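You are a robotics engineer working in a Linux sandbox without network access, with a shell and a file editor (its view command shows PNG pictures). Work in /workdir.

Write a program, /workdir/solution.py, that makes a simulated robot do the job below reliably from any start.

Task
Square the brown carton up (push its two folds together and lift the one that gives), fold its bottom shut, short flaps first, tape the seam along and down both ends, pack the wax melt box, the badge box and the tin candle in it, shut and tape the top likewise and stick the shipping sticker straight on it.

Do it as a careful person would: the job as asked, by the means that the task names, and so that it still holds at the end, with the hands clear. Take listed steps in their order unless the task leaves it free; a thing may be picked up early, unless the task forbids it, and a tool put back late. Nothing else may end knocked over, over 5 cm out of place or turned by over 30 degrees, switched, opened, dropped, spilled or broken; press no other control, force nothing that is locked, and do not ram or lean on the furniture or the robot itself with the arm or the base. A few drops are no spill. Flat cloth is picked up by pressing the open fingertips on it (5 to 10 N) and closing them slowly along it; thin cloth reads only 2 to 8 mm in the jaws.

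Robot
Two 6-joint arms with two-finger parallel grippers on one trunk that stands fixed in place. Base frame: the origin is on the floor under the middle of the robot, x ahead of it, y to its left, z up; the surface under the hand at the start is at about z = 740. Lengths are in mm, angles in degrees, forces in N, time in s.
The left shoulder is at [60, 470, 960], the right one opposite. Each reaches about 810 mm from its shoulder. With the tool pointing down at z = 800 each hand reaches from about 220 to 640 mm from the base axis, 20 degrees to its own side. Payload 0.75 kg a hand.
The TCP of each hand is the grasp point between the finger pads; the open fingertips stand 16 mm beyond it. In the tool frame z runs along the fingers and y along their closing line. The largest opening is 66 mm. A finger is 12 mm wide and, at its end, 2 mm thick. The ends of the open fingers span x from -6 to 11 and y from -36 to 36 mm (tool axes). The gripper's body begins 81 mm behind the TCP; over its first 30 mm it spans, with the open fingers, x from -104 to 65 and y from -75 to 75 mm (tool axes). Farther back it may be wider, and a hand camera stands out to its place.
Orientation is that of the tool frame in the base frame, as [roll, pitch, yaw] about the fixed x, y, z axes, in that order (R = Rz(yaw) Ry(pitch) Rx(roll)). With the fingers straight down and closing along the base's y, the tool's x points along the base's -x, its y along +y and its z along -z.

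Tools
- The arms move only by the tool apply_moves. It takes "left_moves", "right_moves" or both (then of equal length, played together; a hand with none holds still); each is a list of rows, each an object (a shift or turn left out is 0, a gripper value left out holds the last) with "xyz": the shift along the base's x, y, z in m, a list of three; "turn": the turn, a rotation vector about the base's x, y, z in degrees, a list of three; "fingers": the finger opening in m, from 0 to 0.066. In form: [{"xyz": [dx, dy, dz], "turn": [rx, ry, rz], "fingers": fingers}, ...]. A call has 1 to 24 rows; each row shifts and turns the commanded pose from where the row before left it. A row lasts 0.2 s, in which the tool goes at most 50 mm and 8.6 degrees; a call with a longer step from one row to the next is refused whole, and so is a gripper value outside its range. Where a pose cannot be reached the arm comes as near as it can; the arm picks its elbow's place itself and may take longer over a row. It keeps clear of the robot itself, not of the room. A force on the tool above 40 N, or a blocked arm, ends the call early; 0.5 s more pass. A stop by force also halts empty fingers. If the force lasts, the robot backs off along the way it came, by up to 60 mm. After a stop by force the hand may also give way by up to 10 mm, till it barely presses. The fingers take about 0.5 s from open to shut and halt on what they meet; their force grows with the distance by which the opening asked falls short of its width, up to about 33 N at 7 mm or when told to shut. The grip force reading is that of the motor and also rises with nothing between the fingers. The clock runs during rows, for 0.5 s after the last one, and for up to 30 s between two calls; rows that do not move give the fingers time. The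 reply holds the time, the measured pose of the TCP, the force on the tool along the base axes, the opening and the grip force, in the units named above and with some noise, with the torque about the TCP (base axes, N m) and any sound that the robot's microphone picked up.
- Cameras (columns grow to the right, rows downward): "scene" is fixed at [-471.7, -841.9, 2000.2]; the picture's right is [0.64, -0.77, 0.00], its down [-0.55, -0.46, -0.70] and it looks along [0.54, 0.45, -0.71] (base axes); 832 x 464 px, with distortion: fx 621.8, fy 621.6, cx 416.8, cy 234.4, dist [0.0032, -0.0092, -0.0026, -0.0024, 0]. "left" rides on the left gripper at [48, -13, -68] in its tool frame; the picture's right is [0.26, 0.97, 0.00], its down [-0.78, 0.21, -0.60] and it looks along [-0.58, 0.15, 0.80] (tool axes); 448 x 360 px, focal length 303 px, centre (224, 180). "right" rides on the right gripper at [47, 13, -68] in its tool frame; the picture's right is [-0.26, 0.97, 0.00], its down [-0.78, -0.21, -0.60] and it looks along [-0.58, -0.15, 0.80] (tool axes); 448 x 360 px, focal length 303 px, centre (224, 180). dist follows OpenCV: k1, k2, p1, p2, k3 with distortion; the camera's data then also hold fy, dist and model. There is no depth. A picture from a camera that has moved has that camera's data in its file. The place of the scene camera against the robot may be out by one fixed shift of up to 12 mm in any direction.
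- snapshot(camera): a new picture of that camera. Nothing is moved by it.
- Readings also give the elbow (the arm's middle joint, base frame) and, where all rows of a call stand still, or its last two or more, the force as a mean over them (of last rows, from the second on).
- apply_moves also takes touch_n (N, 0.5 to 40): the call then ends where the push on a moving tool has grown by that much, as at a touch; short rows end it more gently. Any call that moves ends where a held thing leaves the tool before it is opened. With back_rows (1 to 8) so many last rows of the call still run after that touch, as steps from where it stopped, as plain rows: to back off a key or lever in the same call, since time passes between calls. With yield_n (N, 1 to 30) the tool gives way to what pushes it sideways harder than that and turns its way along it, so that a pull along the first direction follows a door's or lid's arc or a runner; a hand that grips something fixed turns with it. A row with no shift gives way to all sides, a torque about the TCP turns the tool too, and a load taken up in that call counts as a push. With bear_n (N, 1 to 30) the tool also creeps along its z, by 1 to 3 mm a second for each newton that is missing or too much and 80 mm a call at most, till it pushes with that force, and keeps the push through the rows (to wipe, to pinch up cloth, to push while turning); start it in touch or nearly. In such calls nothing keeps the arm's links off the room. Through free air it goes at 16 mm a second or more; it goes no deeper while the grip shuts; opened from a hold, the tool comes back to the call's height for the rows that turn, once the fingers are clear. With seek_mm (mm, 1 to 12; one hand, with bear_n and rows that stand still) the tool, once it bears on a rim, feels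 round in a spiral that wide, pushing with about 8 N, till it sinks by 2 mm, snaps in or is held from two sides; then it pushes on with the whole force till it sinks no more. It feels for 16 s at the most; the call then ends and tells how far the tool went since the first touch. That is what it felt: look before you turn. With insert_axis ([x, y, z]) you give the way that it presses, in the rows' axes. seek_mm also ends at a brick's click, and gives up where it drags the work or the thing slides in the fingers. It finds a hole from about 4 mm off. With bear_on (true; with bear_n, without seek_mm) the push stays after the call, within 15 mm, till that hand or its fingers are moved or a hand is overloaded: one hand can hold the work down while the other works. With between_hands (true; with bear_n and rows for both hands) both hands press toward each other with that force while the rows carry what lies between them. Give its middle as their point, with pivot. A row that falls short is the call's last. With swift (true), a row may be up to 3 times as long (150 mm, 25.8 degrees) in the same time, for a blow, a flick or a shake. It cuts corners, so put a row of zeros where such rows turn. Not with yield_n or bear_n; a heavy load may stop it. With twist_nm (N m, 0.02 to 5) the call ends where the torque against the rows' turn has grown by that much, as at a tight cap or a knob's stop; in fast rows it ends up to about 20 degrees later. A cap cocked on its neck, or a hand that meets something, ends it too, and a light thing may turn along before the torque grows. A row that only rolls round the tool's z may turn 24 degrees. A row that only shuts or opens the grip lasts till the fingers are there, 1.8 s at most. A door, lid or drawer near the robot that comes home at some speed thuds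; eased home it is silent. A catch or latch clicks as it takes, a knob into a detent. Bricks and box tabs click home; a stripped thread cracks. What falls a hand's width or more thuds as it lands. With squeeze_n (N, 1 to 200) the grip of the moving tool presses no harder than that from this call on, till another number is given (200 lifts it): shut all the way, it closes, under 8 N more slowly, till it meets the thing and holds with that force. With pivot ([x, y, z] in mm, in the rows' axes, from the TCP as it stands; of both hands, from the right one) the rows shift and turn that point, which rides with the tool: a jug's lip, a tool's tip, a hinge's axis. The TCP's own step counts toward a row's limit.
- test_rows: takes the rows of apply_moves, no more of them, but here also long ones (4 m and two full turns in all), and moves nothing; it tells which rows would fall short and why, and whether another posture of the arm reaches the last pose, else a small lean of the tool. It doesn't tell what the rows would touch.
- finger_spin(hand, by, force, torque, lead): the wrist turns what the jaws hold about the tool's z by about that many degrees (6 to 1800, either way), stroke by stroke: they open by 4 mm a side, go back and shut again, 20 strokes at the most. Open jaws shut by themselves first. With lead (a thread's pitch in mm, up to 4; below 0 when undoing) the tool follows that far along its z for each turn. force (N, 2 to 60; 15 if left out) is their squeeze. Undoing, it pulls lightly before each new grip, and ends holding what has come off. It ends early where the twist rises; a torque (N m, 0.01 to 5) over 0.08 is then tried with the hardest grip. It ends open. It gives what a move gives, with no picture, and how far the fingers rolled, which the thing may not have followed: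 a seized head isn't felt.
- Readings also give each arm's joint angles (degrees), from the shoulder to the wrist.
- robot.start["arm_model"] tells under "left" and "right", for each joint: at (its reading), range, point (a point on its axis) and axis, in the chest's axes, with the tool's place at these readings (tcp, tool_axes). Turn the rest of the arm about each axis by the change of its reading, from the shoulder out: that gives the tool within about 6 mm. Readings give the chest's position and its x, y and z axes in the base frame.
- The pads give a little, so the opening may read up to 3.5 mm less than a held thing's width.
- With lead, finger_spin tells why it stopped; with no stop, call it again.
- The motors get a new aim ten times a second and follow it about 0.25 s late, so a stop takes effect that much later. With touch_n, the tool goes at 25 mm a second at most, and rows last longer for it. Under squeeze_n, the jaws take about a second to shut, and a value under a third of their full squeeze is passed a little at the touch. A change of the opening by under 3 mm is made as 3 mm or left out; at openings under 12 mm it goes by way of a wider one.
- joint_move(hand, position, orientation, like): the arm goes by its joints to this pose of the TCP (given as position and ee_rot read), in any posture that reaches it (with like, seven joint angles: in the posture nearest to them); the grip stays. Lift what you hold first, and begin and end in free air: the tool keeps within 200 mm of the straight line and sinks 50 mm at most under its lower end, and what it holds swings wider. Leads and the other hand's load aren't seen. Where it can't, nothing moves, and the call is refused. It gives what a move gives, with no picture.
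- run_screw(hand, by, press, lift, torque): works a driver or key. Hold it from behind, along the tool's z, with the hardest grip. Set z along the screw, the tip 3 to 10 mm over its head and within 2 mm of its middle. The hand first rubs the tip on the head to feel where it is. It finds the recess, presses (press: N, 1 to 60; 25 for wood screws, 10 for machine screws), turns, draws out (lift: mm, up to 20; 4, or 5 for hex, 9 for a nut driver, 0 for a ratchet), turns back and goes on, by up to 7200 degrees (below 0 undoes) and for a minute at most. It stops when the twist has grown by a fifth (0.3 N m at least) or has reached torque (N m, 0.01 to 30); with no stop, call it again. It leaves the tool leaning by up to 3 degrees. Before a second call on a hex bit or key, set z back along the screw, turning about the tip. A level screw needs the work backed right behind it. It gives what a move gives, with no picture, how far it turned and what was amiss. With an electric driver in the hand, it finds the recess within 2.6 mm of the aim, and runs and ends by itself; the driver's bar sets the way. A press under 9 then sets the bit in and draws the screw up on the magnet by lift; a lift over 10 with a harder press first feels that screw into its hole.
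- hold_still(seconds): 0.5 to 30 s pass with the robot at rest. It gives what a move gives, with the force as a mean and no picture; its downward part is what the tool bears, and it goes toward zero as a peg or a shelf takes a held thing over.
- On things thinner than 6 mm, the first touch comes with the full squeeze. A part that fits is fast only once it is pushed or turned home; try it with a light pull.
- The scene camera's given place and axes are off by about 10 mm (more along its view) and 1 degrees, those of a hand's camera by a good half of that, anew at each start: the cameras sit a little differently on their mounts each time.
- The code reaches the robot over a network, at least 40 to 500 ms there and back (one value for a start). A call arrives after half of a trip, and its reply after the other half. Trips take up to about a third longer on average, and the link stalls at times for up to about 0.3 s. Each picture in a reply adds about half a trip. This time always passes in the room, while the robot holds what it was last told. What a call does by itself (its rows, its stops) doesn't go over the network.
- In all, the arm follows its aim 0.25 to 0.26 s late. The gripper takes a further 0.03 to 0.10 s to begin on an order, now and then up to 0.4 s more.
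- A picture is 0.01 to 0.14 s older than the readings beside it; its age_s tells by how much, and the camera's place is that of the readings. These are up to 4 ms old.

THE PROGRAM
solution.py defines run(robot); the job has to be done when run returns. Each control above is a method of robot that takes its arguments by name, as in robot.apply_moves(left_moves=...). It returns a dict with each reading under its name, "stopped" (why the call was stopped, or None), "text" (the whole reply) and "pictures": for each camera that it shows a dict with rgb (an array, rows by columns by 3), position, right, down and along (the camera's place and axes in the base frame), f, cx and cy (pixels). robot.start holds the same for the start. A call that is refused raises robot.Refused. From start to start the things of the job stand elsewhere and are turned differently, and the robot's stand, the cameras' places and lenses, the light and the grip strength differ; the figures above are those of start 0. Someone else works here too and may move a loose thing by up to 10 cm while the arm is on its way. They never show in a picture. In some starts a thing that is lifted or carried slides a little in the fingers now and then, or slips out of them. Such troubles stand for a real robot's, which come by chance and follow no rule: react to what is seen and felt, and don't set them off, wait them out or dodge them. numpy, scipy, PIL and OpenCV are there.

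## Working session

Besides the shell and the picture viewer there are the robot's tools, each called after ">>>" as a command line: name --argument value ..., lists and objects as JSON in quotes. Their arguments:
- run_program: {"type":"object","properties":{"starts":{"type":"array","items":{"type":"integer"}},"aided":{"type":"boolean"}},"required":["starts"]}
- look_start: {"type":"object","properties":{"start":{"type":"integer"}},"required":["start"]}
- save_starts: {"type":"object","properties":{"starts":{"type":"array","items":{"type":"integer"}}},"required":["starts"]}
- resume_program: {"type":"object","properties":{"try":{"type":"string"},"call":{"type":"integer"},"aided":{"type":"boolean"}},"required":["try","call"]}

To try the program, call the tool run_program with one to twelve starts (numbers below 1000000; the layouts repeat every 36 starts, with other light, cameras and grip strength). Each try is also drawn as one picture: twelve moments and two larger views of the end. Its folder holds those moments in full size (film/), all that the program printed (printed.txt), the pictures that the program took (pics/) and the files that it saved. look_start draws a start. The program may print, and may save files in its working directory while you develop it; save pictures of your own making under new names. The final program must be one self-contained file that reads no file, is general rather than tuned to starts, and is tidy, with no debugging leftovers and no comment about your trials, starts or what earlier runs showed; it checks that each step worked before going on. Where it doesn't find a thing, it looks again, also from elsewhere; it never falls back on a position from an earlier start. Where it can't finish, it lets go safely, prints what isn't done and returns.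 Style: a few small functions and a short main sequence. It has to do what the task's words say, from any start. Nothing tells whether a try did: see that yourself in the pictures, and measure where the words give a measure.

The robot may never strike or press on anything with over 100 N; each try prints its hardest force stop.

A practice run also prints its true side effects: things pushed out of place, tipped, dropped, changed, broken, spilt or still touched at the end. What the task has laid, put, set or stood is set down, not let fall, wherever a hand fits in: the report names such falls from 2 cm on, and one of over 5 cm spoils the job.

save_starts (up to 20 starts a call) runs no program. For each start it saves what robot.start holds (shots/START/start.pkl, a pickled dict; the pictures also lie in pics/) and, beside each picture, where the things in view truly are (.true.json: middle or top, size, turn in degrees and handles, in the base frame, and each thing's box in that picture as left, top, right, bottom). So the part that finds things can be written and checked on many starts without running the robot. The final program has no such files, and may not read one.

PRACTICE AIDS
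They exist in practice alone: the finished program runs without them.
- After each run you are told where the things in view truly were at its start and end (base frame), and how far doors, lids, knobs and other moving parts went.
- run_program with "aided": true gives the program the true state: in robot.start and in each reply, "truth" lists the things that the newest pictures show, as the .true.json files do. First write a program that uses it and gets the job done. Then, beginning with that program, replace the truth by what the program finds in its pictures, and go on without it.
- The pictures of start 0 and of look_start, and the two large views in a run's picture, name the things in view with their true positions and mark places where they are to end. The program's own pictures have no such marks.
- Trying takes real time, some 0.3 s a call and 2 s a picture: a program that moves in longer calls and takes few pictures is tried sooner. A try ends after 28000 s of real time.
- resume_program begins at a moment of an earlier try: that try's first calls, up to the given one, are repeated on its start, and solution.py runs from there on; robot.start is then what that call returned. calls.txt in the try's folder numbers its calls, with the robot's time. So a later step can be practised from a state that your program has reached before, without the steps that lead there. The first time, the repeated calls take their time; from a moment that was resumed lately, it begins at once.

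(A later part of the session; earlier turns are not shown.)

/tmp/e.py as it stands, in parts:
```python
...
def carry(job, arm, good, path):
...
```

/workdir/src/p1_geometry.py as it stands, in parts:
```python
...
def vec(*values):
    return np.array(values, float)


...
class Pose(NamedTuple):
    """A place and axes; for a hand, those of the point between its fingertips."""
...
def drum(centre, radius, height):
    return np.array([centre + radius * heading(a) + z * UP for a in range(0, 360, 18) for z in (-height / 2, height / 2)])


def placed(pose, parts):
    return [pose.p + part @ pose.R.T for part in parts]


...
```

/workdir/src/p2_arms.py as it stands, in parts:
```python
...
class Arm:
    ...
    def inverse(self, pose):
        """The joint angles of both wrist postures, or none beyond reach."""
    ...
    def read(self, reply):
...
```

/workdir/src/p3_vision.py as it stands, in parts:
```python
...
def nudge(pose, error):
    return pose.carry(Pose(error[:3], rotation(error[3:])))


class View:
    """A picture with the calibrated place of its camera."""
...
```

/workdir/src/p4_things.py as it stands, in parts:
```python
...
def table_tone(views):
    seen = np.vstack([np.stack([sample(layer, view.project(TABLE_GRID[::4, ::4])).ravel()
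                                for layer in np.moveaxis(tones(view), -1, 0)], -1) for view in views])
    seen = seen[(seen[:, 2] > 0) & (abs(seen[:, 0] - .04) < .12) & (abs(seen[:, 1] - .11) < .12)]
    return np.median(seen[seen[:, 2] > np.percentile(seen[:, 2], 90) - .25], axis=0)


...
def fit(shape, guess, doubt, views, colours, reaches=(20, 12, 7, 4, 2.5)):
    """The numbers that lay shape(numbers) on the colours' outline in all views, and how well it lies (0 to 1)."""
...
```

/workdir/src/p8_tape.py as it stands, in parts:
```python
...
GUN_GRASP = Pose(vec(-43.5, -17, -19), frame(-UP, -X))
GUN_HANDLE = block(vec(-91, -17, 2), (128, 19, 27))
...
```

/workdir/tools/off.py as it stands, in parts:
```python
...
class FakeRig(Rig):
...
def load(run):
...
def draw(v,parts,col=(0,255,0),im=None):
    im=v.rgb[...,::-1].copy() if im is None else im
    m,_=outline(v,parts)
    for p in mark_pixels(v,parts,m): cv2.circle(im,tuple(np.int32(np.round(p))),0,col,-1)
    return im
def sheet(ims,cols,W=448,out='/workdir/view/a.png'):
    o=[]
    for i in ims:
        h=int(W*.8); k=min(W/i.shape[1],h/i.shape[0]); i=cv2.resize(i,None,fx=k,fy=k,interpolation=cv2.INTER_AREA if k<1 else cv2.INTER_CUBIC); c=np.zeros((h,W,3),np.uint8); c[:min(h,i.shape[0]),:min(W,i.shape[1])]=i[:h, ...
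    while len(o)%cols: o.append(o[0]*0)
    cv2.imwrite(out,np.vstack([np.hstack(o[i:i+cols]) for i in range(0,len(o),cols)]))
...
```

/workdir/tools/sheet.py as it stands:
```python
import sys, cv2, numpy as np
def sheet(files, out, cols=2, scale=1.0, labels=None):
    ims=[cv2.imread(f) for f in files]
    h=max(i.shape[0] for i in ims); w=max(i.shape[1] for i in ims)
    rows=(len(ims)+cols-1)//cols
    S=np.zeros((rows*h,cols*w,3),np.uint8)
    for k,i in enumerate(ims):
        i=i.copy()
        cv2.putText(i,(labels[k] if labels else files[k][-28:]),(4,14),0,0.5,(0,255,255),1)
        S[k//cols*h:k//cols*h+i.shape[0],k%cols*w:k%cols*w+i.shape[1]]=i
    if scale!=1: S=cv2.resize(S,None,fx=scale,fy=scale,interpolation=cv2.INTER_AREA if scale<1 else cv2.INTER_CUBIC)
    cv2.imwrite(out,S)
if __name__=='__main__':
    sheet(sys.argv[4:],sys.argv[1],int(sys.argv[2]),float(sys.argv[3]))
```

```bash
cd /workdir; sed -n '278,383p' runs/082_start33/log.txt | sed 's/ e [-0-9. ]* F / F /' | cut -c1-150 | awk 'NR<45 || NR%3==0 || /!/'
```

```text
[256] grasp_gun r 383.5 -673.1 802.1 F 1 0 1 P 0 0 0  op 49.7 q -32 20 113 -2 46 -41
[257] grasp_gun r 380.4 -668.7 752.0 F 1 0 2 P 0 0 0  op 49.7 q -31 26 116 -2 37 -41
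[258] take_hold r 379.8 -668.3 750.4 F 0 -1 4 P 0 0 0  op 22.1 q -31 27 116 -2 37 -41
[261] tape r 524.4 -102.9 1084.8 F -4 -1 -4 P 0 0 0 Mz 0.11 roller 134 1 -21 op 21.9 q 19 28 84 97 69 59
[262] jump l 377 -39 1125 q 56 8 88 15 19 61
  ## [264] check_carton inverted 373.9 -113.7 -3.9 88.0 flaps 49 88 48 88 q 0.87 (0s) | true 375.5 -111.9 866.1 az -4.1 uz 0.00 vz -1.00 th 87 ft=0 fb
  ## hold: roller nominal 134.5 1.5 -21.2 fit 135.6 12.4 -22.2 turn 10.6 1.5 -0.2 true ('134.2 4.9 -18.8', '0.8 1.9 0.2')
[265] jump l 340 218 1031 q 46 -22 124 -12 38 17
[266] enter l 337.1 -40.8 1031.4 F -1 3 -1 P 0 0 0  op 66.0 q 70 20 74 -26 54 43
[267] run_gun l 335.2 -110.4 983.0 F -1 5 -1 P 0 0 0  op 66.0 q 73 36 58 -28 56 45
[268] run_gun l 332.8 -113.0 922.9 F 1 -2 16 P 0 0 -16  op 65.3 q 73 38 66 -32 47 52
[269] run_gun r 517.2 -105.0 1054.2 F 6 2 -6 P 0 0 0 Mz 0.14 roller 132 -1 -53 op 21.9 q 18 35 77 90 78 61
[270] roll r 501.7 -101.5 1056.5 F 9 2 -4 P -4 0 0 Mz -0.37 roller 123 2 -50 op 21.9 q 19 33 80 90 78 58
[271] roll r 499.5 -101.7 1057.0 F 9 0 -6 P -6 0 0 Mz -0.55 roller 121 2 -50 op 21.9 q 19 32 80 90 78 58
      ! heard: rip
[272] roll r 497.8 -101.8 1057.4 F 9 1 -5 P -8 0 0 Mz -0.66 roller 119 3 -50 op 21.9 q 19 32 80 91 78 58
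[273] roll r 496.3 -101.9 1057.7 F 11 2 -5 P -9 1 0 Mz -0.68 roller 118 2 -49 op 21.9 q 19 32 81 90 78 58
[274] roll r 490.3 -102.4 1068.2 F 10 2 -6 P -9 1 0 Mz -0.70 roller 116 0 -39 op 22.1 q 19 30 82 90 78 58
[275] roll r 482.2 -100.7 1082.9 F 11 0 -6 P -10 1 0 Mz -0.67 roller 114 2 -24 op 22.1 q 20 28 82 89 78 57
[276] roll r 473.5 -100.1 1095.5 F 10 0 -6 P -11 1 0 Mz -0.76 roller 111 2 -11 op 22.1 q 20 25 83 89 77 57
[277] roll r 456.6 -94.4 1111.3 F 7 1 -1 P -11 1 0 Mz -0.42 roller 96 8 5 op 22.1 q 21 23 85 89 77 58
[278] roll r 448.9 -93.6 1114.3 F 5 2 0 P -13 1 0 Mz -0.01 roller 82 9 7 op 22.1 q 22 22 85 89 78 59
[279] roll r 441.9 -93.3 1114.8 F 5 2 0 P -16 1 0 Mz -0.01 roller 70 8 8 op 21.9 q 22 22 86 89 79 61
[280] roll r 437.8 -94.2 1115.1 F 4 2 1 P -18 1 0 Mz 0.00 roller 64 7 8 op 21.9 q 22 22 86 89 80 61
[281] roll r 435.2 -95.8 1115.0 F 3 2 1 P -18 1 0 Mz -0.02 roller 61 5 8 op 21.9 q 22 21 87 89 80 61
[282] roll r 455.7 -123.3 1110.8 F 6 1 -5 P -5 0 -1 Mz 0.19 roller 103 -24 5 op 21.9 q 18 20 89 87 78 55
[283] roll r 444.9 -113.6 1118.0 F 5 2 -5 P -1 0 0 Mz 0.18 roller 109 -14 15 op 21.9 q 20 17 91 88 75 50
[284] roll r 431.5 -107.2 1116.8 F 6 2 -4 P 0 0 0 Mz 0.17 roller 102 -10 16 op 21.9 q 21 14 95 88 72 47
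[285] roll r 424.3 -101.6 1106.8 F 2 1 -3 P 0 0 -7 Mz 0.17 roller 96 -9 7 op 21.9 q 23 14 96 87 71 46
[286] roll r 418.1 -98.2 1105.1 F 3 0 0 P 0 0 -11 Mz -0.12 roller 95 -7 7 op 21.9 q 23 13 97 87 70 45
[287] roll r 403.9 -94.2 1104.4 F 3 0 0 P 0 0 -11 Mz -0.18 roller 82 -4 6 op 21.9 q 25 11 100 88 69 43
[288] roll r 390.2 -89.9 1104.3 F 5 2 1 P 0 0 -11 Mz -0.17 roller 68 0 6 op 21.9 q 26 9 103 88 68 42
[290] run_gun l 371.1 -56.5 962.8 F 1 0 1 P 0 0 0  op 66.0 q 48 28 80 51 43 103
[291] run_gun l 370.2 -53.9 918.0 F 1 -2 14 P 0 0 -15  op 66.0 q 48 31 84 56 39 96
[292] roll r 348.5 -86.8 1098.3 F 4 1 0 P 0 0 -11 Mz -0.19 roller 42 1 6 op 21.9 q 30 3 112 91 64 34
      ! heard: snap
[293] roll r 301.2 -84.4 1091.3 F 3 2 -1 P 0 0 -11 Mz -0.15 roller 11 1 6 op 21.9 q 35 -3 121 94 59 26
[294] roll r 255.6 -81.0 1082.4 F 3 2 -2 P 0 0 -11 Mz -0.19 roller -19 3 6 op 21.9 q 41 -9 129 100 52 16
[295] roll r 210.3 -79.3 1072.2 F 2 2 -2 P 0 0 -11 Mz -0.24 roller -50 2 7 op 21.9 q 49 -15 137 108 45 6
[296] roll r 172.1 -79.0 1060.7 F 2 2 -4 P 0 0 -11 Mz 0.08 roller -84 -3 -1 op 21.9 q 58 -18 142 117 38 -3
[297] roll r 154.0 -76.0 1056.4 F 2 3 -4 P 0 0 -11 Mz 0.24 roller -103 -2 -6 op 21.9 q 63 -19 143 124 34 -6
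[298] roll r 141.0 -73.8 1054.4 F 1 3 -5 P 0 0 -11 Mz 0.24 roller -114 -1 -6 op 21.9 q 67 -20 144 129 32 -11
[299] roll r 126.6 -71.2 1057.7 F 1 2 -5 P 0 0 -6 Mz 0.23 roller -121 4 3 op 21.9 q 71 -21 145 137 30 -20
[300] roll r 116.6 -71.8 1057.4 F 0 2 -4 P 0 0 -1 Mz 0.26 roller -128 5 6 op 21.9 q 73 -21 146 141 29 -25
[301] roll r 115.6 -74.3 1046.6 F 0 0 -2 P 1 0 0 Mz 0.27 roller -128 4 -4 op 21.9 q 73 -20 148 144 33 -29
[304] roll r 141.6 -78.8 1037.3 F -1 -2 -2 P 10 -1 0 Mz 0.29 roller -97 -5 -8 op 21.9 q 68 -18 148 142 35 -31
[307] roll r 163.7 -72.3 1028.9 F -3 -3 0 P 18 -1 0 Mz 0.42 roller -75 -5 -14 op 21.9 q 66 -15 147 146 36 -36
[310] roll r 165.2 -68.9 1027.5 F -5 -7 -1 P 18 -1 0 Mz 0.36 roller -72 -2 -13 op 22.1 q 66 -14 146 146 36 -36
[313] roll r 167.7 -66.7 1019.6 F 1 1 -5 P 18 -1 0 Mz 0.28 roller -69 0 -20 op 22.3 q 66 -12 147 149 38 -40
[316] roll r 167.4 -67.6 1020.6 F 1 2 -5 P 18 -1 0 Mz 0.24 roller -69 0 -20 op 22.3 q 66 -12 147 149 39 -39
[319] roll r 167.9 -67.0 1009.5 F -2 -4 0 P 18 -1 0 Mz 0.11 roller -69 0 -30 op 22.3 q 67 -10 148 151 41 -42
[322] roll r 169.6 -66.7 1000.8 F -4 -8 4 P 18 -1 0 Mz 0.11 roller -67 0 -38 op 22.3 q 67 -8 148 153 43 -45
[325] roll r 169.8 -66.3 999.8 F -3 -6 0 P 18 -1 0 Mz 0.10 roller -67 0 -40 op 22.3 q 67 -7 148 154 43 -45
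[328] roll r 162.3 -68.4 1016.3 F -2 -2 -7 P 9 -1 0 Mz 0.34 roller -96 7 -47 op 22.3 q 63 -10 147 139 43 -24
[331] roll r 194.9 -78.5 1037.5 F -2 -3 -4 P 9 -1 0 Mz 0.27 roller -92 1 -46 op 22.3 q 53 -11 143 123 48 -1
[334] roll r 227.5 -82.6 1053.6 F -6 -7 2 P 9 -1 0 Mz 0.57 roller -99 1 -46 op 22.3 q 45 -8 138 114 54 18
[337] strive l 370.7 -53.6 918.5 F -3 1 6 P 0 0 0  op 66.0 q 49 31 84 55 39 97
[340] strive l 377.0 -5.0 998.8 F 2 0 -1 P 0 0 0  op 66.0 q 44 19 86 48 48 103
[343] strive r 527.2 -280.2 1168.3 F -3 0 -4 P 0 0 0 Mz 0.09 roller 148 -171 61 op 22.1 q -2 8 95 90 73 68
      ! heard: thud | stopped in row 10 (right hand): the held thing left the tool; the commanded pose is now the measured one
  ## TROUBLE a move was stopped: stopped in row 10 (right hand): the held thing left the tool; the commanded pose is now the measured one
[347] strive r 439.7 -567.4 947.4 F -2 2 2 P 0 0 0 Mz -0.02 roller 123 -525 -142 op 0.0 q -44 24 109 65 91 15
[350] strive r 418.8 -608.5 869.3 F -2 2 1 P 0 0 0 Mz 0.02 roller 188 -606 -148 op 0.0 q -40 29 95 34 85 -7
[353] strive r 396.8 -649.0 792.8 F 2 -3 -2 P 0 0 0 Mz -0.01 roller 232 -597 -141 op 0.0 q -32 26 106 8 56 -26
[356] release_gun r 383.3 -674.1 751.9 F 1 0 -2 P 0 0 0  op 50.1 q -28 24 121 -18 27 -23
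[359] jump l 344 185 1089 q 14 -8 130 97 70 40
```

```bash
cd /workdir; for s in 0 3 13 16; do echo "== $s"; tools/rl 082_start$s tape_bottom | cut -c1-900 | head -3; grep -E "see_carton|## hold" runs/082_start$s/log.txt | sed -n '/hold/,$p' | head -2 | cut -c1-190;  grep -B12 "## hold" runs/082_start$s/log.txt | grep check_carton | head -1 | cut -c1-190; done
```

```text
== 0
 == False
 <R> | 118,-50 P-4 M-.26 | 116,-50 P-7 M-.52 | 114,-51 P-9 M-.57 | 113,-51 P-10 M-.66 | 111,-51 P-11 M-.74 <R> | 108,-40 P-11 M-.76 | 107,-25 P-11 M-.72 <R> | 107,-12 P-12 M-.68 <R> | 104,0 P-13 M-.62 | 101,4 P-13 M-.77 | 105,8 P-5 M-.02 | 107,16 P-1 M.24 | 101,18 P0 M.17 | 103,11 P0 M-.17 | 103,9 P0 M-.48 | 99,9 P0 M-.72 <R> | 70,11 P0 M-.34 <R> | 44,10 P0 M-.35 <RR> | 15,9 P0 M-.36 <RR> | -19,8 P0 M-.24 <R> | -51,7 P0 M-.27 <RR> | -79,6 P0 M-.40 <R> | -94,6 P0 M-.36 | -107,5 P0 M-.24 ! 4 at its end (1 is at the sho | -109,5 P0 M-.17 !4 at its end (1 is at the shou ! 4 at its end (1 is at the sho <snap> == False
 !e held thing left the tool; th == False
  ## hold: roller nominal 135.5 4.7 -21.9 fit 133.0 12.5 -19.9 turn -8.2 1.8 -1.1 true ('137.9 9.0 -19.3', '1.2 2.5 -0.6')
  ## [335] see_carton inverted 381.5 -109.1 -3.2 86.2 flaps 90 90 90 90 q 0.94 (2s) | true 382.2 -111.3 866.2 az -4.2 uz -0.00 vz -1.00 th 87 ft=0 fb=90 rb=90 bt=2 bb=90 lb=90
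  ## [269] check_carton inverted 378.5 -111.1 -2.7 87.2 flaps 50 88 53 88 q 0.86 (0s) | true 382.2 -113.0 866.2 az -4.3 uz -0.00 vz -1.00 th 87 ft=-1 fb=52 rb=90 bb=53 lt=0 lb=90
== 3
 == False
 <R> | 119,-51 P-4 M-.30 | 116,-50 P-7 M-.40 | 114,-51 P-9 M-.69 | 111,-41 P-10 M-.74 <R> | 109,-24 P-10 M-.72 <R> | 108,-12 P-11 M-.72 | 107,-1 P-11 M-.68 | 108,5 P-5 M-.08 | 107,14 P-1 M.20 | 100,16 P0 M.18 <R> | 100,13 P0 M-.10 | 100,13 P0 M-.43 | 88,12 P0 M-.44 <R> | 70,12 P0 M-.42 <R> | 46,12 P0 M-.43 <RR> | 15,11 P0 M-.45 <RR> | -16,11 P0 M-.41 <RR> | -46,10 P0 M-.51 <R> | -77,10 P0 M-.53 <R> | -92,10 P0 M-.58 <R> | -103,10 P0 M-.61 | -122,6 P0 M.25 | -130,2 P0 M.26 | -129,-7 P1 M.31 | -123,-12 P4 M.66 | -120,-10 P6 M.80 | -117,-9 P7 M.81 <R> | -117,-11 P8 M.84 | -116,-13 P9 M.86 <R> | -114,-25 P10 M.88 | -111,-37 P10 M.89 | -110,-46 P11 M.88 | -108,-57 P11 M.85 | -108,-49 P6 M.35 | -107,-48 P6 M.33 | -109,-47 P6 M.34 | -112,-47 P6 M.40 | -114,-46 P6 M.46 | -117,-45 P6 M.51 | -119,-44 P6 M.58 | -122,-43 P6 M.69 <snap> == False
 | 120,-50 P-4 M-.30 | 117,-49 P-7 M-.46 <R> | 114,-50 P-9 M-.71 <R> | 114,-39 P-9 M-.69 | 111,-23 P-10 M-.65 | 111,-23 P-11 M-.73 <R> | 108,-12 P-12 M-.70 <R> | 102,3 P-12 M-.71 | 108,8 P-5 M-.02 | 108,15 P-1 M.12 | 102,16 P0 M.23 | 100,12 P0 M.01 | 98,12 P0 M-.31 | 85,12 P0 M-.30 <R> | 70,12 P0 M-.35 <R> | 47,11 P0 M-.38 <RR> | 15,11 P0 M-.42 <RR> | -16,11 P0 M-.40 <RR> | -46,11 P0 M-.45 <R> | -77,11 P0 M-.48 | -93,11 P0 M-.52 <R> | -102,10 P0 M-.64 | -122,5 P0 M.28 ! 4 at its end (1 is at the sho | -123,0 P0 M.33 !4 at its end (1 is at the shou !4 at its end (1 is at the shou <snap> == False
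  ## hold: roller nominal 135.6 0.6 -22.6 fit 134.5 18.6 -22.7 turn -0.6 4.2 -0.1 true ('135.2 8.3 -22.2', '0.2 3.2 -0.3')
  ## [366] see_carton inverted 376.8 -112.2 -3.6 86.7 flaps 90 90 90 90 q 0.87 (2s) | true 376.5 -112.5 866.3 az -4.0 uz -0.00 vz -1.00 th 88 ft=0 fb=90 rb=90 bt=2 bb=90 lt=0 lb=90
  ## [288] check_carton inverted 376.1 -112.8 -3.8 87.3 flaps 12 88 54 88 q 0.64 (0s) | true 376.5 -114.5 866.3 az -3.9 uz -0.00 vz -1.00 th 87 ft=1 fb=53 rb=89 bt=1 bb=53 lt=0 lb=89
== 13
 == False
 | 123,-49 P-4 M-.30 | 120,-49 P-7 M-.51 <R> | 118,-51 P-9 M-.64 | 116,-51 P-10 M-.60 | 115,-52 P-11 M-.69 | 111,-42 P-12 M-.68 <R> | 109,-26 P-12 M-.70 <R> | 106,-14 P-13 M-.69 | 102,-3 P-14 M-.70 <R> | 113,5 P-5 M-.20 | 109,15 P-1 M.19 | 102,17 P0 M.17 | 103,13 P0 M-.13 | 101,12 P0 M-.46 | 85,12 P0 M-.41 <R> | 70,12 P0 M-.37 <R> | 45,12 P0 M-.38 <RR> | 15,11 P0 M-.53 <RR> | -17,10 P0 M-.36 <RR> | -48,10 P0 M-.39 <RR> | -78,10 P0 M-.33 | -93,10 P0 M-.47 <R> | -103,9 P0 M-.46 | -121,2 P0 M.26 | -128,2 P0 M.27 | -126,-7 P1 M.30 | -121,-13 P4 M.54 | -119,-14 P7 M.70 | -117,-15 P9 M.71 | -115,-15 P10 M.77 | -112,-14 P11 M.80 | -107,-21 P12 M.79 | -106,-24 P13 M.81 | -105,-24 P14 M.82 op23.1 <R> | -101,-32 P15 M.86 op23.4 | -100,-43 P15 M.83 op23.8 <snap> | -98,-50 P16 M.88 op23.8 | -101,-46 P8 M.27 op23.8 | -100,-46 P8 M.29 op23.8 | -102,-45 P8 M.32 op23.8 | -104,-45 P8 M.36 op23.8 | -105,-
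 | 121,-50 P-4 M-.33 | 119,-51 P-7 M-.44 <R> | 116,-51 P-9 M-.63 | 114,-52 P-10 M-.66 | 113,-52 P-11 M-.68 | 110,-42 P-12 M-.65 | 108,-42 P-13 M-.67 | 107,-41 P-14 M-.72 <R> | 104,-28 P-14 M-.63 | 103,-27 P-15 M-.74 <R> | 99,-16 P-16 M-.74 op23.1 | 97,-7 P-16 M-.70 op23.1 | 111,6 P-5 M-.11 | 108,14 P-1 M.19 | 101,16 P0 M.19 <R> | 101,12 P0 M-.10 | 98,12 P0 M-.49 | 85,11 P0 M-.41 <R> | 69,11 P0 M-.40 <R> | 45,11 P0 M-.40 <RR> | 13,10 P0 M-.34 <RR> | -17,9 P0 M-.38 <RR> | -50,9 P0 M-.39 <R> | -79,8 P0 M-.43 <R> | -93,8 P0 M-.37 <R> | -103,8 P0 M-.44 | -122,2 P0 M.25 | -130,3 P0 M.27 | -126,-6 P1 M.30 | -122,-13 P4 M.57 | -119,-10 P7 M.74 | -117,-14 P8 M.76 | -117,-16 P9 M.79 | -114,-16 P11 M.85 | -110,-22 P11 M.78 | -109,-22 P12 M.79 | -108,-23 P13 M.80 <R> | -106,-23 P15 M.86 op23.1 | -103,-32 P15 M.82 op23.4 <R> | -103,-32 P16 M.87 op23.4 | -100,-43 P17 M.91 op23.8 | -99,-51 P17 M.86 op2
  ## hold: roller nominal 138.0 0.5 -23.3 fit 140.4 14.8 -20.4 turn -0.4 2.6 1.4 true ('137.1 16.3 -19.3', '-1.6 3.2 -0.4')
  ## [376] see_carton inverted 377.2 -165.9 -3.3 87.5 flaps 90 90 90 90 q 0.85 (2s) | true 377.8 -161.8 866.3 az -3.1 uz 0.00 vz -1.00 th 87 ft=1 fb=90 rt=0 rb=90 bb=90 lt=0 lb=90
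  ## [294] check_carton inverted 376.3 -164.9 -3.6 86.9 flaps 50 88 55 88 q 0.92 (0s) | true 377.5 -162.6 866.2 az -3.1 uz 0.00 vz -1.00 th 87 ft=2 fb=51 rb=89 bt=1 bb=53 lb=89
== 16
 == False
 | 119,-50 P-4 M-.30 | 118,-50 P-7 M-.56 <R> | 115,-50 P-8 M-.69 <R> | 114,-37 P-9 M-.56 | 113,-37 P-10 M-.76 | 111,-24 P-11 M-.70 <R> | 110,-13 P-11 M-.78 <R> | 105,2 P-11 M-.53 | 102,4 P-13 M-.83 | 109,6 P-5 M-.04 | 105,15 P-1 M.21 | 100,16 P0 M.17 | 101,12 P0 M-.00 | 100,12 P0 M-.38 | 85,12 P0 M-.35 <R> | 70,12 P0 M-.36 <RR> | 45,11 P0 M-.27 <R> | 14,11 P0 M-.34 <RR> | -20,11 P0 M-.33 <RR> | -49,11 P0 M-.38 <RR> | -79,11 P0 M-.43 | -94,11 P0 M-.39 <R> | -105,11 P0 M-.40 | -123,4 P0 M.28 | -131,5 P0 M.30 | -127,-4 P1 M.25 | -122,-11 P4 M.54 | -119,-12 P7 M.71 | -118,-12 P8 M.76 <R> | -116,-14 P10 M.81 | -115,-16 P10 M.86 | -113,-23 P11 M.88 <R> | -113,-35 P11 M.86 | -110,-45 P12 M.90 | -109,-55 P12 M.91 | -108,-50 P6 M.40 | -107,-48 P6 M.33 | -108,-47 P6 M.39 | -109,-48 P6 M.36 | -111,-46 P6 M.42 | -114,-45 P6 M.50 | -116,-44 P6 M.49 | -120,-43 P6 M.56 <snap> == True

  ## hold: roller nominal 133.8 2.0 -19.0 fit 132.2 9.4 -14.7 turn 0.1 2.5 0.5 true ('132.7 4.7 -14.7', '-0.9 3.2 0.1')
  ## [363] see_carton inverted 375.0 -111.3 -3.2 87.7 flaps 90 90 90 90 q 0.89 (1s) | true 374.5 -113.3 866.2 az -3.0 uz 0.00 vz -1.00 th 88 ft=0 fb=90 rb=90 bt=2 bb=90 lb=90
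  ## [283] check_carton inverted 374.9 -113.0 -3.0 87.9 flaps 57 88 54 88 q 0.91 (0s) | true 374.2 -114.7 866.3 az -3.2 uz 0.00 vz -1.00 th 88 ft=1 fb=52 rt=0 rb=89 bt=1 bb=53 lb=89
```

```bash
cd /workdir; ls runs | head -100 | tr '\n' ' '; ls runs/056_start33 runs/056_start33/pics | head -60 | tr '\n' ' '; cat tools/show.py
```

```text
002_start1 004_start0 005_start0 006_start1 008_start252 009_start252 010_start252 011_start252 012_start14 013_start33 013_start38 014_start33 015_start33 016_start33 017_start33 018_start33 019_start33 020_start33 021_start33 022_start33 023_start33 024_start33 025_start33 026_start33 027_start33 028_start33 029_start33 030_start33 031_start33 032_start33 033_start33 034_start33 035_start33 036_start33 037_start33 038_start33 039_start33 040_start33 041_start33 042_start33 043_start33 044_start33 045_start33 046_start33 047_start33 048_start33 049_start33 050_start33 051_start33 052_start33 053_start33 054_start33 055_start33 056_start0 056_start13 056_start16 056_start22 056_start35 056_start8 057_start16 058_start16 059_start33 060_start33 061_start33 062_start33 063_start33 064_start33 065_start33 066_start33 067_start33 068_start33 069_start33 070_start33 071_start33 072_start33 073_start33 074_start33 075_start33 076_start33 077_start16 077_start3 077_start31 078_start0 078_start13 079_start0 079_start13 080_start0 081_start0 081_start16 081_start24 081_start3 081_start33 081_start8 082_start0 082_start13 082_start16 082_start24 082_start3 082_start33 082_start8 import sys,glob,os
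sys.path.insert(0,'/workdir/tools')
from sheet import sheet
import cv2,numpy as np
# usage: show.py [run|-] cols width n n n ...   (n: picture numbers; 'all', 'scene', 'left', 'right')
run=sorted(glob.glob('/workdir/runs/*'))[-1] if sys.argv[1]=='-' else sorted(glob.glob(f'/workdir/runs/{sys.argv[1]}*'))[0]
cols=int(sys.argv[2]); W=int(sys.argv[3]); fs=sorted(glob.glob(run+'/v*_*.png')); sel=[]
for a in sys.argv[4:]:
    if a=='all': sel+=[f for f in fs if '/000_' not in f]
    elif a=='film': sel+=sorted(glob.glob(run+'/film/*.png'))
    elif a in('scene','left','right'): sel+=[f for f in fs if a in os.path.basename(f) and '/000_' not in f]
    elif '-' in a:
        lo,hi=a.rstrip('slr').split('-'); c=a[-1] if a[-1] in 'slr' else ''
        sel+=[f for f in fs if int(lo)<=int(os.path.basename(f).split('_')[0][1:])<=int(hi) and os.path.basename(f).split('_')[1].startswith(c)]
    else: sel+=[f for f in fs if int(os.path.basename(f).split('_')[0][1:])==int(a)]
ims=[]
for f in sel:
    i=cv2.imread(f); h=int(W*(0.56 if all('scene' in g or 'film' in g for g in sel) else 0.8)); k=min(W/i.shape[1],h/i.shape[0])
    i=cv2.resize(i,None,fx=k,fy=k,interpolation=cv2.INTER_AREA if k<1 else cv2.INTER_CUBIC)
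    o=np.zeros((h,W,3),np.uint8); o[:min(h,i.shape[0]),:min(W,i.shape[1])]=i[:h,:W]
    cv2.putText(o,os.path.basename(f)[:-4],(3,14),0,0.5,(0,255,255),1); ims.append(o)
while len(ims)%cols: ims.append(ims[0]*0)
cv2.imwrite('/workdir/view/a.png',np.vstack([np.hstack(ims[i:i+cols]) for i in range(0,len(ims),cols)]))ls: cannot access 'runs/056_start33': No such file or directory
ls: cannot access 'runs/056_start33/pics': No such file or directory
```

```bash
cd /workdir; ls runs/056_start0 runs/056_start0/pics | head -60 | tr '\n' ' '; echo; ls runs/082_start33 | tr '\n' ' ' | cut -c1-1200; for r in 04[6-9] 05[0-9] 06[0-6]; do ls runs/${r}_*/pics 2>/dev/null | grep -c right.png; done | tr '\n' ' '
```

```text
runs/056_start0: calls.txt film film.png log.txt pics printed.txt shots.pkl solution.py states.pkl v003_right.png v009_right.png v012_right.png v015_right.png v019_right.png v020_scene.png v022_right.png v030_right.png v031_scene.png v033_right.png v039_right.png v042_right.png v045_right.png v049_right.png v050_scene.png  runs/056_start0/pics: 000_left.json 000_left.png 000_right.json 000_right.png 000_scene.json 000_scene.png 003_right.json 003_right.png 011_right.json 011_right.png 015_right.json 015_right.png 019_right.json 019_right.png 024_right.json 024_right.png 025_scene.json 025_scene.png 027_right.json 027_right.png 037_right.json 037_right.png 038_scene.json 038_scene.png 040_right.json 040_right.png 048_right.json 048_right.png 052_right.json 052_right.png 056_right.json 056_right.png 061_right.json 
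calls.txt film film.png log.txt pics printed.txt shots.pkl solution.py states.pkl v002_left.png v004_right.png v005_scene.png v007_left.png v009_left.png v011_left.png v013_left.png v015_left.png v017_left.png v019_right.png v021_right.png v023_right.png v025_right.png v027_right.png v029_right.png v031_right.png v033_left.png v035_left.png v037_right.png v039_right.png v040_scene.png v042_right.png v043_scene.png v046_right.png v047_scene.png v056_right.png v057_scene.png v059_left.png v060_scene.png v062_left.png v063_scene.png v065_left.png v066_scene.png v069_left.png v070_scene.png v081_left.png v082_scene.png v085_scene.png v086_right.png v100_left.png v102_right.png v103_scene.png v107_scene.png v108_left.png v109_right.png v156_left.png v158_right.png v159_scene.png v162_scene.png v163_left.png v173_left.png v175_right.png v176_scene.png v180_scene.png v181_left.png v182_right.png v204_left.png v206_right.png v207_scene.png v210_scene.png v211_right.png v219_left.png v221_right.png v222_scene.png v226_scene.png v227_left.png v228_right.png v245_left.png v247_right.png v248_scene.png v250_right.png v251_scene.png v254_right.png v255_scene.png v263_left.png v264_scene.png v36
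9 140 0 
```

```bash
cd /workdir; python3 tools/show.py 056_start0 3 448 12 15 19 22; cp view/a.png view/b.png; python3 tools/show.py 082_start33 3 448 263 264 367 369 371 373; python3 -c "
import cv2,numpy as np
a=cv2.imread('view/b.png');b=cv2.imread('view/a.png');cv2.imwrite('view/a.png',np.vstack([a[:358],b]))"; ls runs/082_start33 | grep -E "v3[6-7]"
```

```text
v360_left.png
v362_right.png
v363_scene.png
v365_right.png
v366_scene.png
v368_left.png
v370_left.png
v372_right.png
v374_right.png
v375_scene.png
v377_left.png
v379_left.png
```

View /workdir/view/a.png

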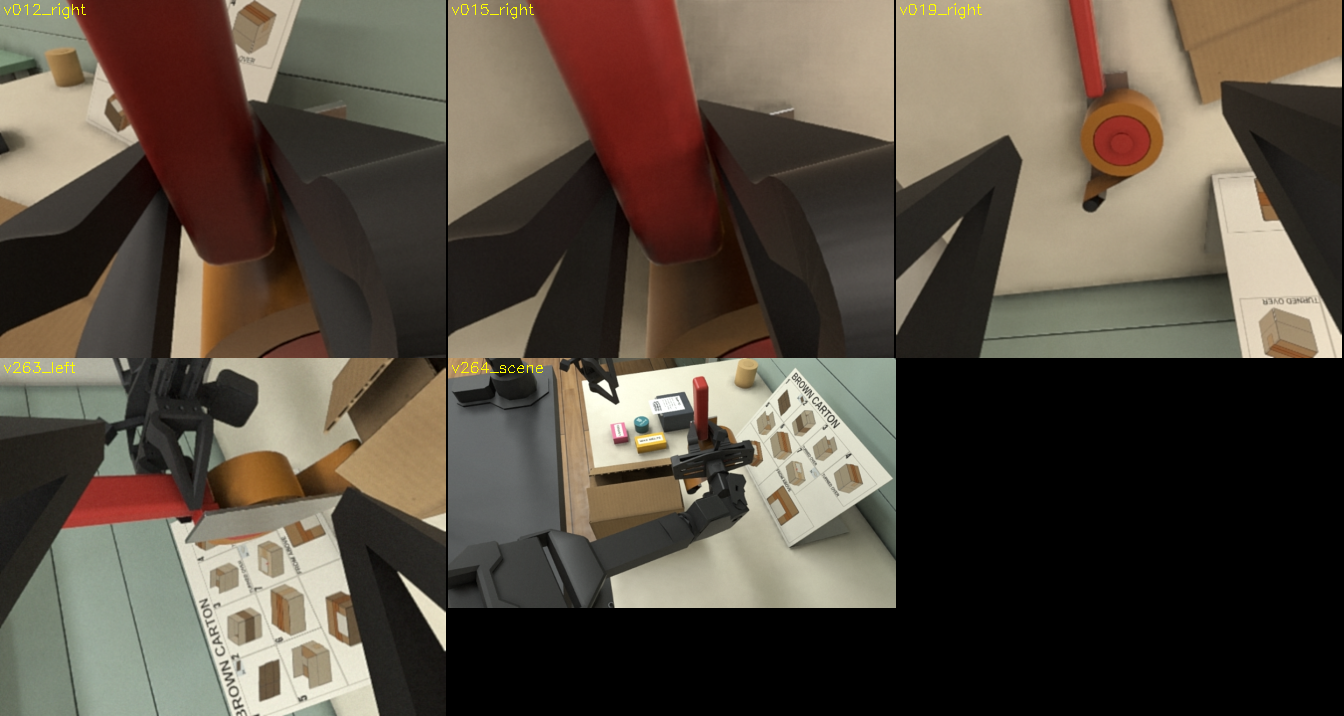

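```bash
cd /workdir; sed -n '/^def run/,$p' runs/056_start0/solution.py | head -50; python3 -c "
import pickle
D=pickle.load(open('runs/056_start0/shots.pkl','rb')); print(type(D),len(D)); s=D[2] if isinstance(D,list) else list(D.values())[0]; print({k:(type(v).__name__) for k,v in s.items()} if isinstance(s,dict) else [type(x) for x in s]); print(str(s)[:1500])"
```

```text
def run(robot):
    b=Bot(robot); b.go('left',A(300,300,1050))
    for cyc in range(3):
        b.tool['right']=A(0,0,16); b.load['right']=(0,np.zeros(3))
        t=b.T.get('red tape gun')
        if not t: b.go('right',A(400,-450,1050),DOWN,66); b.snap('right'); t=b.T.get('red tape gun')
        if not t or t['tilt']>10: print('gun',t); return
        Rg=rot(UP,t['yaw']); o=A(*t['centre'])+Rg@A(141.5,-50.5,0); p,R=held(GG,o,Rg)
        b.go('right',p+200*UP,R,50,free=True); b.T={}; b.snap('right'); t=b.T.get('red tape gun',t)
        Rg=rot(UP,t['yaw']); o=A(*t['centre'])+Rg@A(141.5,-50.5,0); p,R=held(GG,o,Rg)
        b.go('right',p+30*UP,R,50,free=True); b.go('right',p,R,50,step=15,free=True)
        b.grip('right',0,6); gun_in_hand(b); t0=b.last['time']
        P=raise_path(GG,o,Rg,gunR(-az(-55),80),shift=A(0,0,0))
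        far=held(GG,A(520,-250,900),gunR(-az(-25),90)); near=held(GG,A(350,-200,930),gunR(-az(-25),45))
        for tag,path,step in (('raise',P[1:],20),('carry',[far,near,far,P[-1]],40),('lay',P[::-1],20)):
            st=b.play({'right':path},step=step,turn=5,tag=tag)
            if st: print(cyc,tag,st,'%.0f s'%(b.last['time']-t0)); break
            r=see_gun(b,('right',))
            if r: p,R=b.pose('right'); print(cyc,tag,r[1].T@(p-r[0])-GG[0],rotvec(r[1].T@R@GG[1].T))
        b.grip('right',50); b.by('right',100*UP); b.go('right',A(400,-450,1050),DOWN,66); b.T={}; b.snap('right'); b.snap('scene')
<class 'list'> 15
{'n': 'int', 'cam': 'str', 'tag': 'str', 'pic': 'dict', 'last': 'dict', 'truth': 'list'}
{'n': 12, 'cam': 'right', 'tag': '', 'pic': {'position': array([ 393.7, -556.4, 1021.6]), 'right': array([ 0.5674, -0.8181, -0.094 ]), 'down': array([-0.5309, -0.2762, -0.8011]), 'along': array([ 0.6294,  0.5045, -0.591 ]), 'f': 302.9, 'cx': 224.0, 'cy': 180.0, 'age_s': 0.021}, 'last': {'stopped': None, 'time': 24.2, 'left_position': [299.7, 301.9, 1065.2], 'left_ee_rot': [178.9, -0.6, -180.0], 'left_contact_force': [1.2, -1.1, 0.6], 'left_ft_torque': [-0.05, -0.05, 0.02], 'left_opening': 66.1, 'left_grip_force': 0.2, 'left_joint angles': [35.4, -11.8, 0.0, 102.0, -0.5, 91.0, 35.4], 'left_elbow': [58.0, 472.1, 1266.0], 'right_position': [446.8, -514.4, 973.2], 'right_ee_rot': [89.1, -80.5, 125.5], 'right_contact_force': [0.5, -0.4, -2.3], 'right_ft_torque': [0.09, 0.16, -0.1], 'right_opening': 21.6, 'right_grip_force': 32.5, 'right_joint angles': [-35.4, 14.0, 0.0, 137.6, 107.9, 80.8, 17.3], 'right_elbow': [165.9, -546.0, 1237.0], "right joints allow a turn about the tool's z of": [160.0, -190.0], 'chest position': [-0.0, -0.2, 960.1], 'chest axes': [[1.0, 0.0, -0.0001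], [0.0, 1.0, 0.0001], [0.0001, -0.0001, 1.0]]}, 'truth': [{'name': 'brown carton', 'centre': [358.0, -149.0, 742.0], 'size': [210.0, 101.0, 4.0], 'yaw': -79.0, 'tilt': 0, 'foot_top_z': [740.0, 743.0]}, {'name': 'wax melt box', 'centre': [340.0, 203.0, 756.0], 'size': [100.0, 52.0, 32.0], 'yaw': -85.0, 'tilt': 0, 'foot_top_z': [740.0, 772.0]}, {'name': 'brown carton inside', 'top': [314.0, -157.0, 818.0], 'size'
```

```bash
cd /workdir; cat > tools/x3.py <<'E'
exec(open('/workdir/tools/off.py').read())
rig=FakeRig(); rig.scene_error=np.zeros(6)
ims=[]
for st in (0,8,13,16,22,35):
    d=f'/workdir/runs/056_start{st}'; D=pickle.load(open(d+'/shots.pkl','rb')); V=[]
    for s in D:
        if s['cam']!='right': continue
        v=View(rig,None,dict(s['pic'],rgb=cv2.imread(f"{d}/v{s['n']:03d}_right.png")[...,::-1].copy())); v.s=s; V.append(v)
    rig.table_tones={None:table_tone([v for v in V if v.s['last']['right_opening']>40])}
    out=[]
    for v in V:
        L=v.s['last']
        if not 15<L['right_opening']<30: continue
        R=Rotation.from_euler('xyz',L['right_ee_rot'],degrees=True).as_matrix(); P=Pose(L['right_position']+16*R[:,2],R)
        gun=P.carry(GUN_GRASP.inverse()); G=Pose(GUN_GRASP.p,np.eye(3))
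        shape=lambda n:placed(nudge(gun.carry(G),n).carry(G.inverse()),[GUN_HANDLE,drum(vec(33,9,25),35.5,2)])
        e,q=fit(shape,np.zeros(6),(8,2,6,3,8,2),[v],('red',),(8,5,3,2,1))
        out.append(f"{'U' if abs(R[2,2])<.5 else 'L'}{v.s['n']} {e} {q:.2f}")
        if len(ims)<9 and st in(0,16,22) and len(out)<4: ims.append(draw(v,shape(e)))
    print(st,*out,sep='\n  ')
sheet(ims,3)
E
python3 tools/x3.py; cat runs/056_start0/printed.txt runs/056_start16/printed.txt | head -30
```

```text
0
  U9 [-0.1  0.5 -3.1  1.5 -0.8  0. ] 0.60
  U12 [-2.9  0.1 -0.8  1.1  1.3 -0. ] 0.56
  L15 [-0.7  1.6 -1.   0.5 -2.4 -0.2] 0.80
  U39 [-7.5  0.8 -0.6  1.4 -2.9  0.6] 0.45
  U42 [-2.1  0.5 -0.2 -0.2  2.   0.6] 0.67
  L45 [ 1.7  0.9 -3.   0.5  9.4 -0.6] 0.64
8
  U9 [-1.3 -2.  -0.4 -0.   0.1  1.3] 0.35
  U12 [-6.2 -2.5 -0.9 -1.5 -9.7  2.1] 0.54
  L15 [-1.4 -2.2 -7.4 -0.4 -1.   0.7] 0.91
  U28 [-6.8 -2.2 -1.6 -1.5 -8.1  2.8] 0.50
  U31 [-1.8 -3.8 -8.7 -2.7  5.5  1.2] 0.52
  L34 [-0.1 -1.9 -8.1  0.1 -0.7  1.2] 0.96
  U47 [-7.5 -2.5 -1.  -2.7 -8.3  2. ] 0.51
  U50 [ -1.2  -3.2 -10.3  -1.7   5.3   0.8] 0.43
  L53 [ 0.4 -1.9 -9.1  0.3 -0.9  1. ] 0.88
13
  U9 [-2.2 -1.8 -7.3  5.   1.9 -0.2] 0.54
  U12 [-5.8 -2.7 -2.6  0.5 -0.2 -0.1] 0.50
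  L15 [ 8.2 -1.2 -0.3 -1.7 -0.7 -0.3] 0.94
  U28 [-1.6 -2.5 -5.8  1.2  0.8 -0. ] 0.44
  U31 [  8.9  -1.9 -12.7   9.9   2.9  -0.5] 0.60
  L34 [ 6.9 -1.3 -0.2 -2.1 -1.6 -0.1] 0.84
  U47 [ 4.  -2.2 -7.6  4.3  2.5 -0.5] 0.57
  U50 [ 1.9 -0.8 -3.1 11.2 -0.  -0.1] 0.32
  L53 [ 5.  -0.5  1.3 -1.8 -1.3 -0. ] 0.82
16
  U9 [  2.4   0.2 -11.9  13.5   4.5  -0.4] 0.56
  U12 [  3.5  -0.6 -12.1  13.8   4.8  -0.8] 0.52
  L15 [ 5.  -1.4  0.3 -0.5 -1.6  0.2] 0.79
  U28 [  5.7  -0.3 -11.1   8.5   2.6  -0.1] 0.48
  U31 [ 24.8  -3.2 -26.6  -0.9  21.   -0.7] 0.41
  L34 [ 1.4 -2.  -0.4 -1.8 16.2 -0.5] 0.53
  U47 [  6.6  -0.4 -10.5   7.7   3.3  -0.1] 0.51
  U50 [  3.4  -1.5 -11.9  10.2   3.2  -0.1] 0.48
  L53 [ 3.  -1.4 -0.6 -1.2 -2.4  0.3] 0.82
22
  U9 [  7.8  -1.3 -15.3   0.5   2.2   0.4] 0.68
  U12 [-7.6 -2.4  2.4 -9.4 -7.2  0.7] 0.65
  L15 [  5.5  -0.5 -12.7  -1.5   2.1   0.3] 0.76
  U28 [-3.7 -0.7 -9.2 -0.1  0.4  0.7] 0.44
  U31 [ 21.   -1.1 -11.4   1.1   4.3   0.5] 0.54
  L34 [ 30.6  -0.2 -19.2  -0.4  -5.9   0.3] 0.63
  U47 [  3.2  -1.2 -16.    1.3   3.    0. ] 0.51
  U50 [  6.4  -1.8  -2.7  -1.4 -10.2   0.6] 0.61
  L53 [10.6  0.5 -8.9 -1.   0.7  0.4] 0.73
35
  U9 [-4.8 -1.5  1.2  0.5 -2.3 -0. ] 0.17
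  U12 [  0.4 -10.6  -4.    6.7   2.9  -1. ] 0.55
  L15 [11.5 -8.6 -1.  -0.6  4.  -0.1] 0.77
  U28 [-1.8  0.2 -2.5  0.7 -0.1 -0.3] 0.14
  U31 [-7.3 -0.6  0.4  1.  -2.  -0.2] 0.19
  L34 [14.4 -8.8 -1.4 -1.8  5.5 -0.1] 0.70
  U47 [ 2.4 -8.9 -6.6 11.9  1.2 -0.7] 0.45
  U50 [ 19.1 -11.8 -18.    0.8  33.4  -4.3] 0.51
  L53 [ 6.1 -8.6  2.6 -5.2  3.6 -0.1] 0.76
0 raise [4.9 3.1 5.3] [ 2.4 -3.2 -2.7]
0 carry [4.4 4.1 5.4] [ 1.6 -3.2 -2.5]
0 lay [ 1.3 -1.4 -0.3] [ 1.8 -1.  -3.2]
1 raise stopped in row 12 (right hand): the held thing left the tool; the commanded pose is now the measured one 3 s
2 raise [4.8 2.9 5.6] [ 0.6 -4.5 -2.9]
2 carry [4.2 3.4 4.9] [ 1.7 -4.6 -2.3]
2 lay [ 0.7 -1.2 -0.5] [-1.5 -0.6 -2.8]
0 raise [  5.9 -25.6  -0.3] [-2.7 -6.9 -3.4]
0 carry [  6.2 -25.1   0. ] [-3.8 -6.8 -3.2]
0 lay [-0.5  0.7 -1.7] [-1.2 -2.   1.6]
1 raise [  6.9 -26.3   1.6] [-5.  -4.7 -2.4]
1 carry [  6.9 -25.5   1.8] [-5.1 -4.5 -3.5]
1 lay [0.5 0.9 0.1] [-1.5 -0.7  1. ]
2 raise [  6.9 -25.9   1. ] [-3.9 -5.1 -3.1]
2 carry [  7.6 -24.6   0.8] [-3.2 -5.  -2.8]
2 lay [ 0.5  0.5 -0. ] [-1.6 -0.9  0.8]
```

```bash
cd /workdir; python3 tools/show.py 082_start33 3 448 365 366 374 254 383 401; ls runs/082_start33 | grep -E "v(38|39|40)" | tr '\n' ' '
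```

```text
v381_right.png v383_right.png v384_scene.png v386_left.png v388_left.png v390_right.png v392_right.png v393_scene.png v399_right.png v400_scene.png v402_left.png v404_left.png v406_right.png v408_right.png v409_scene.png 
```

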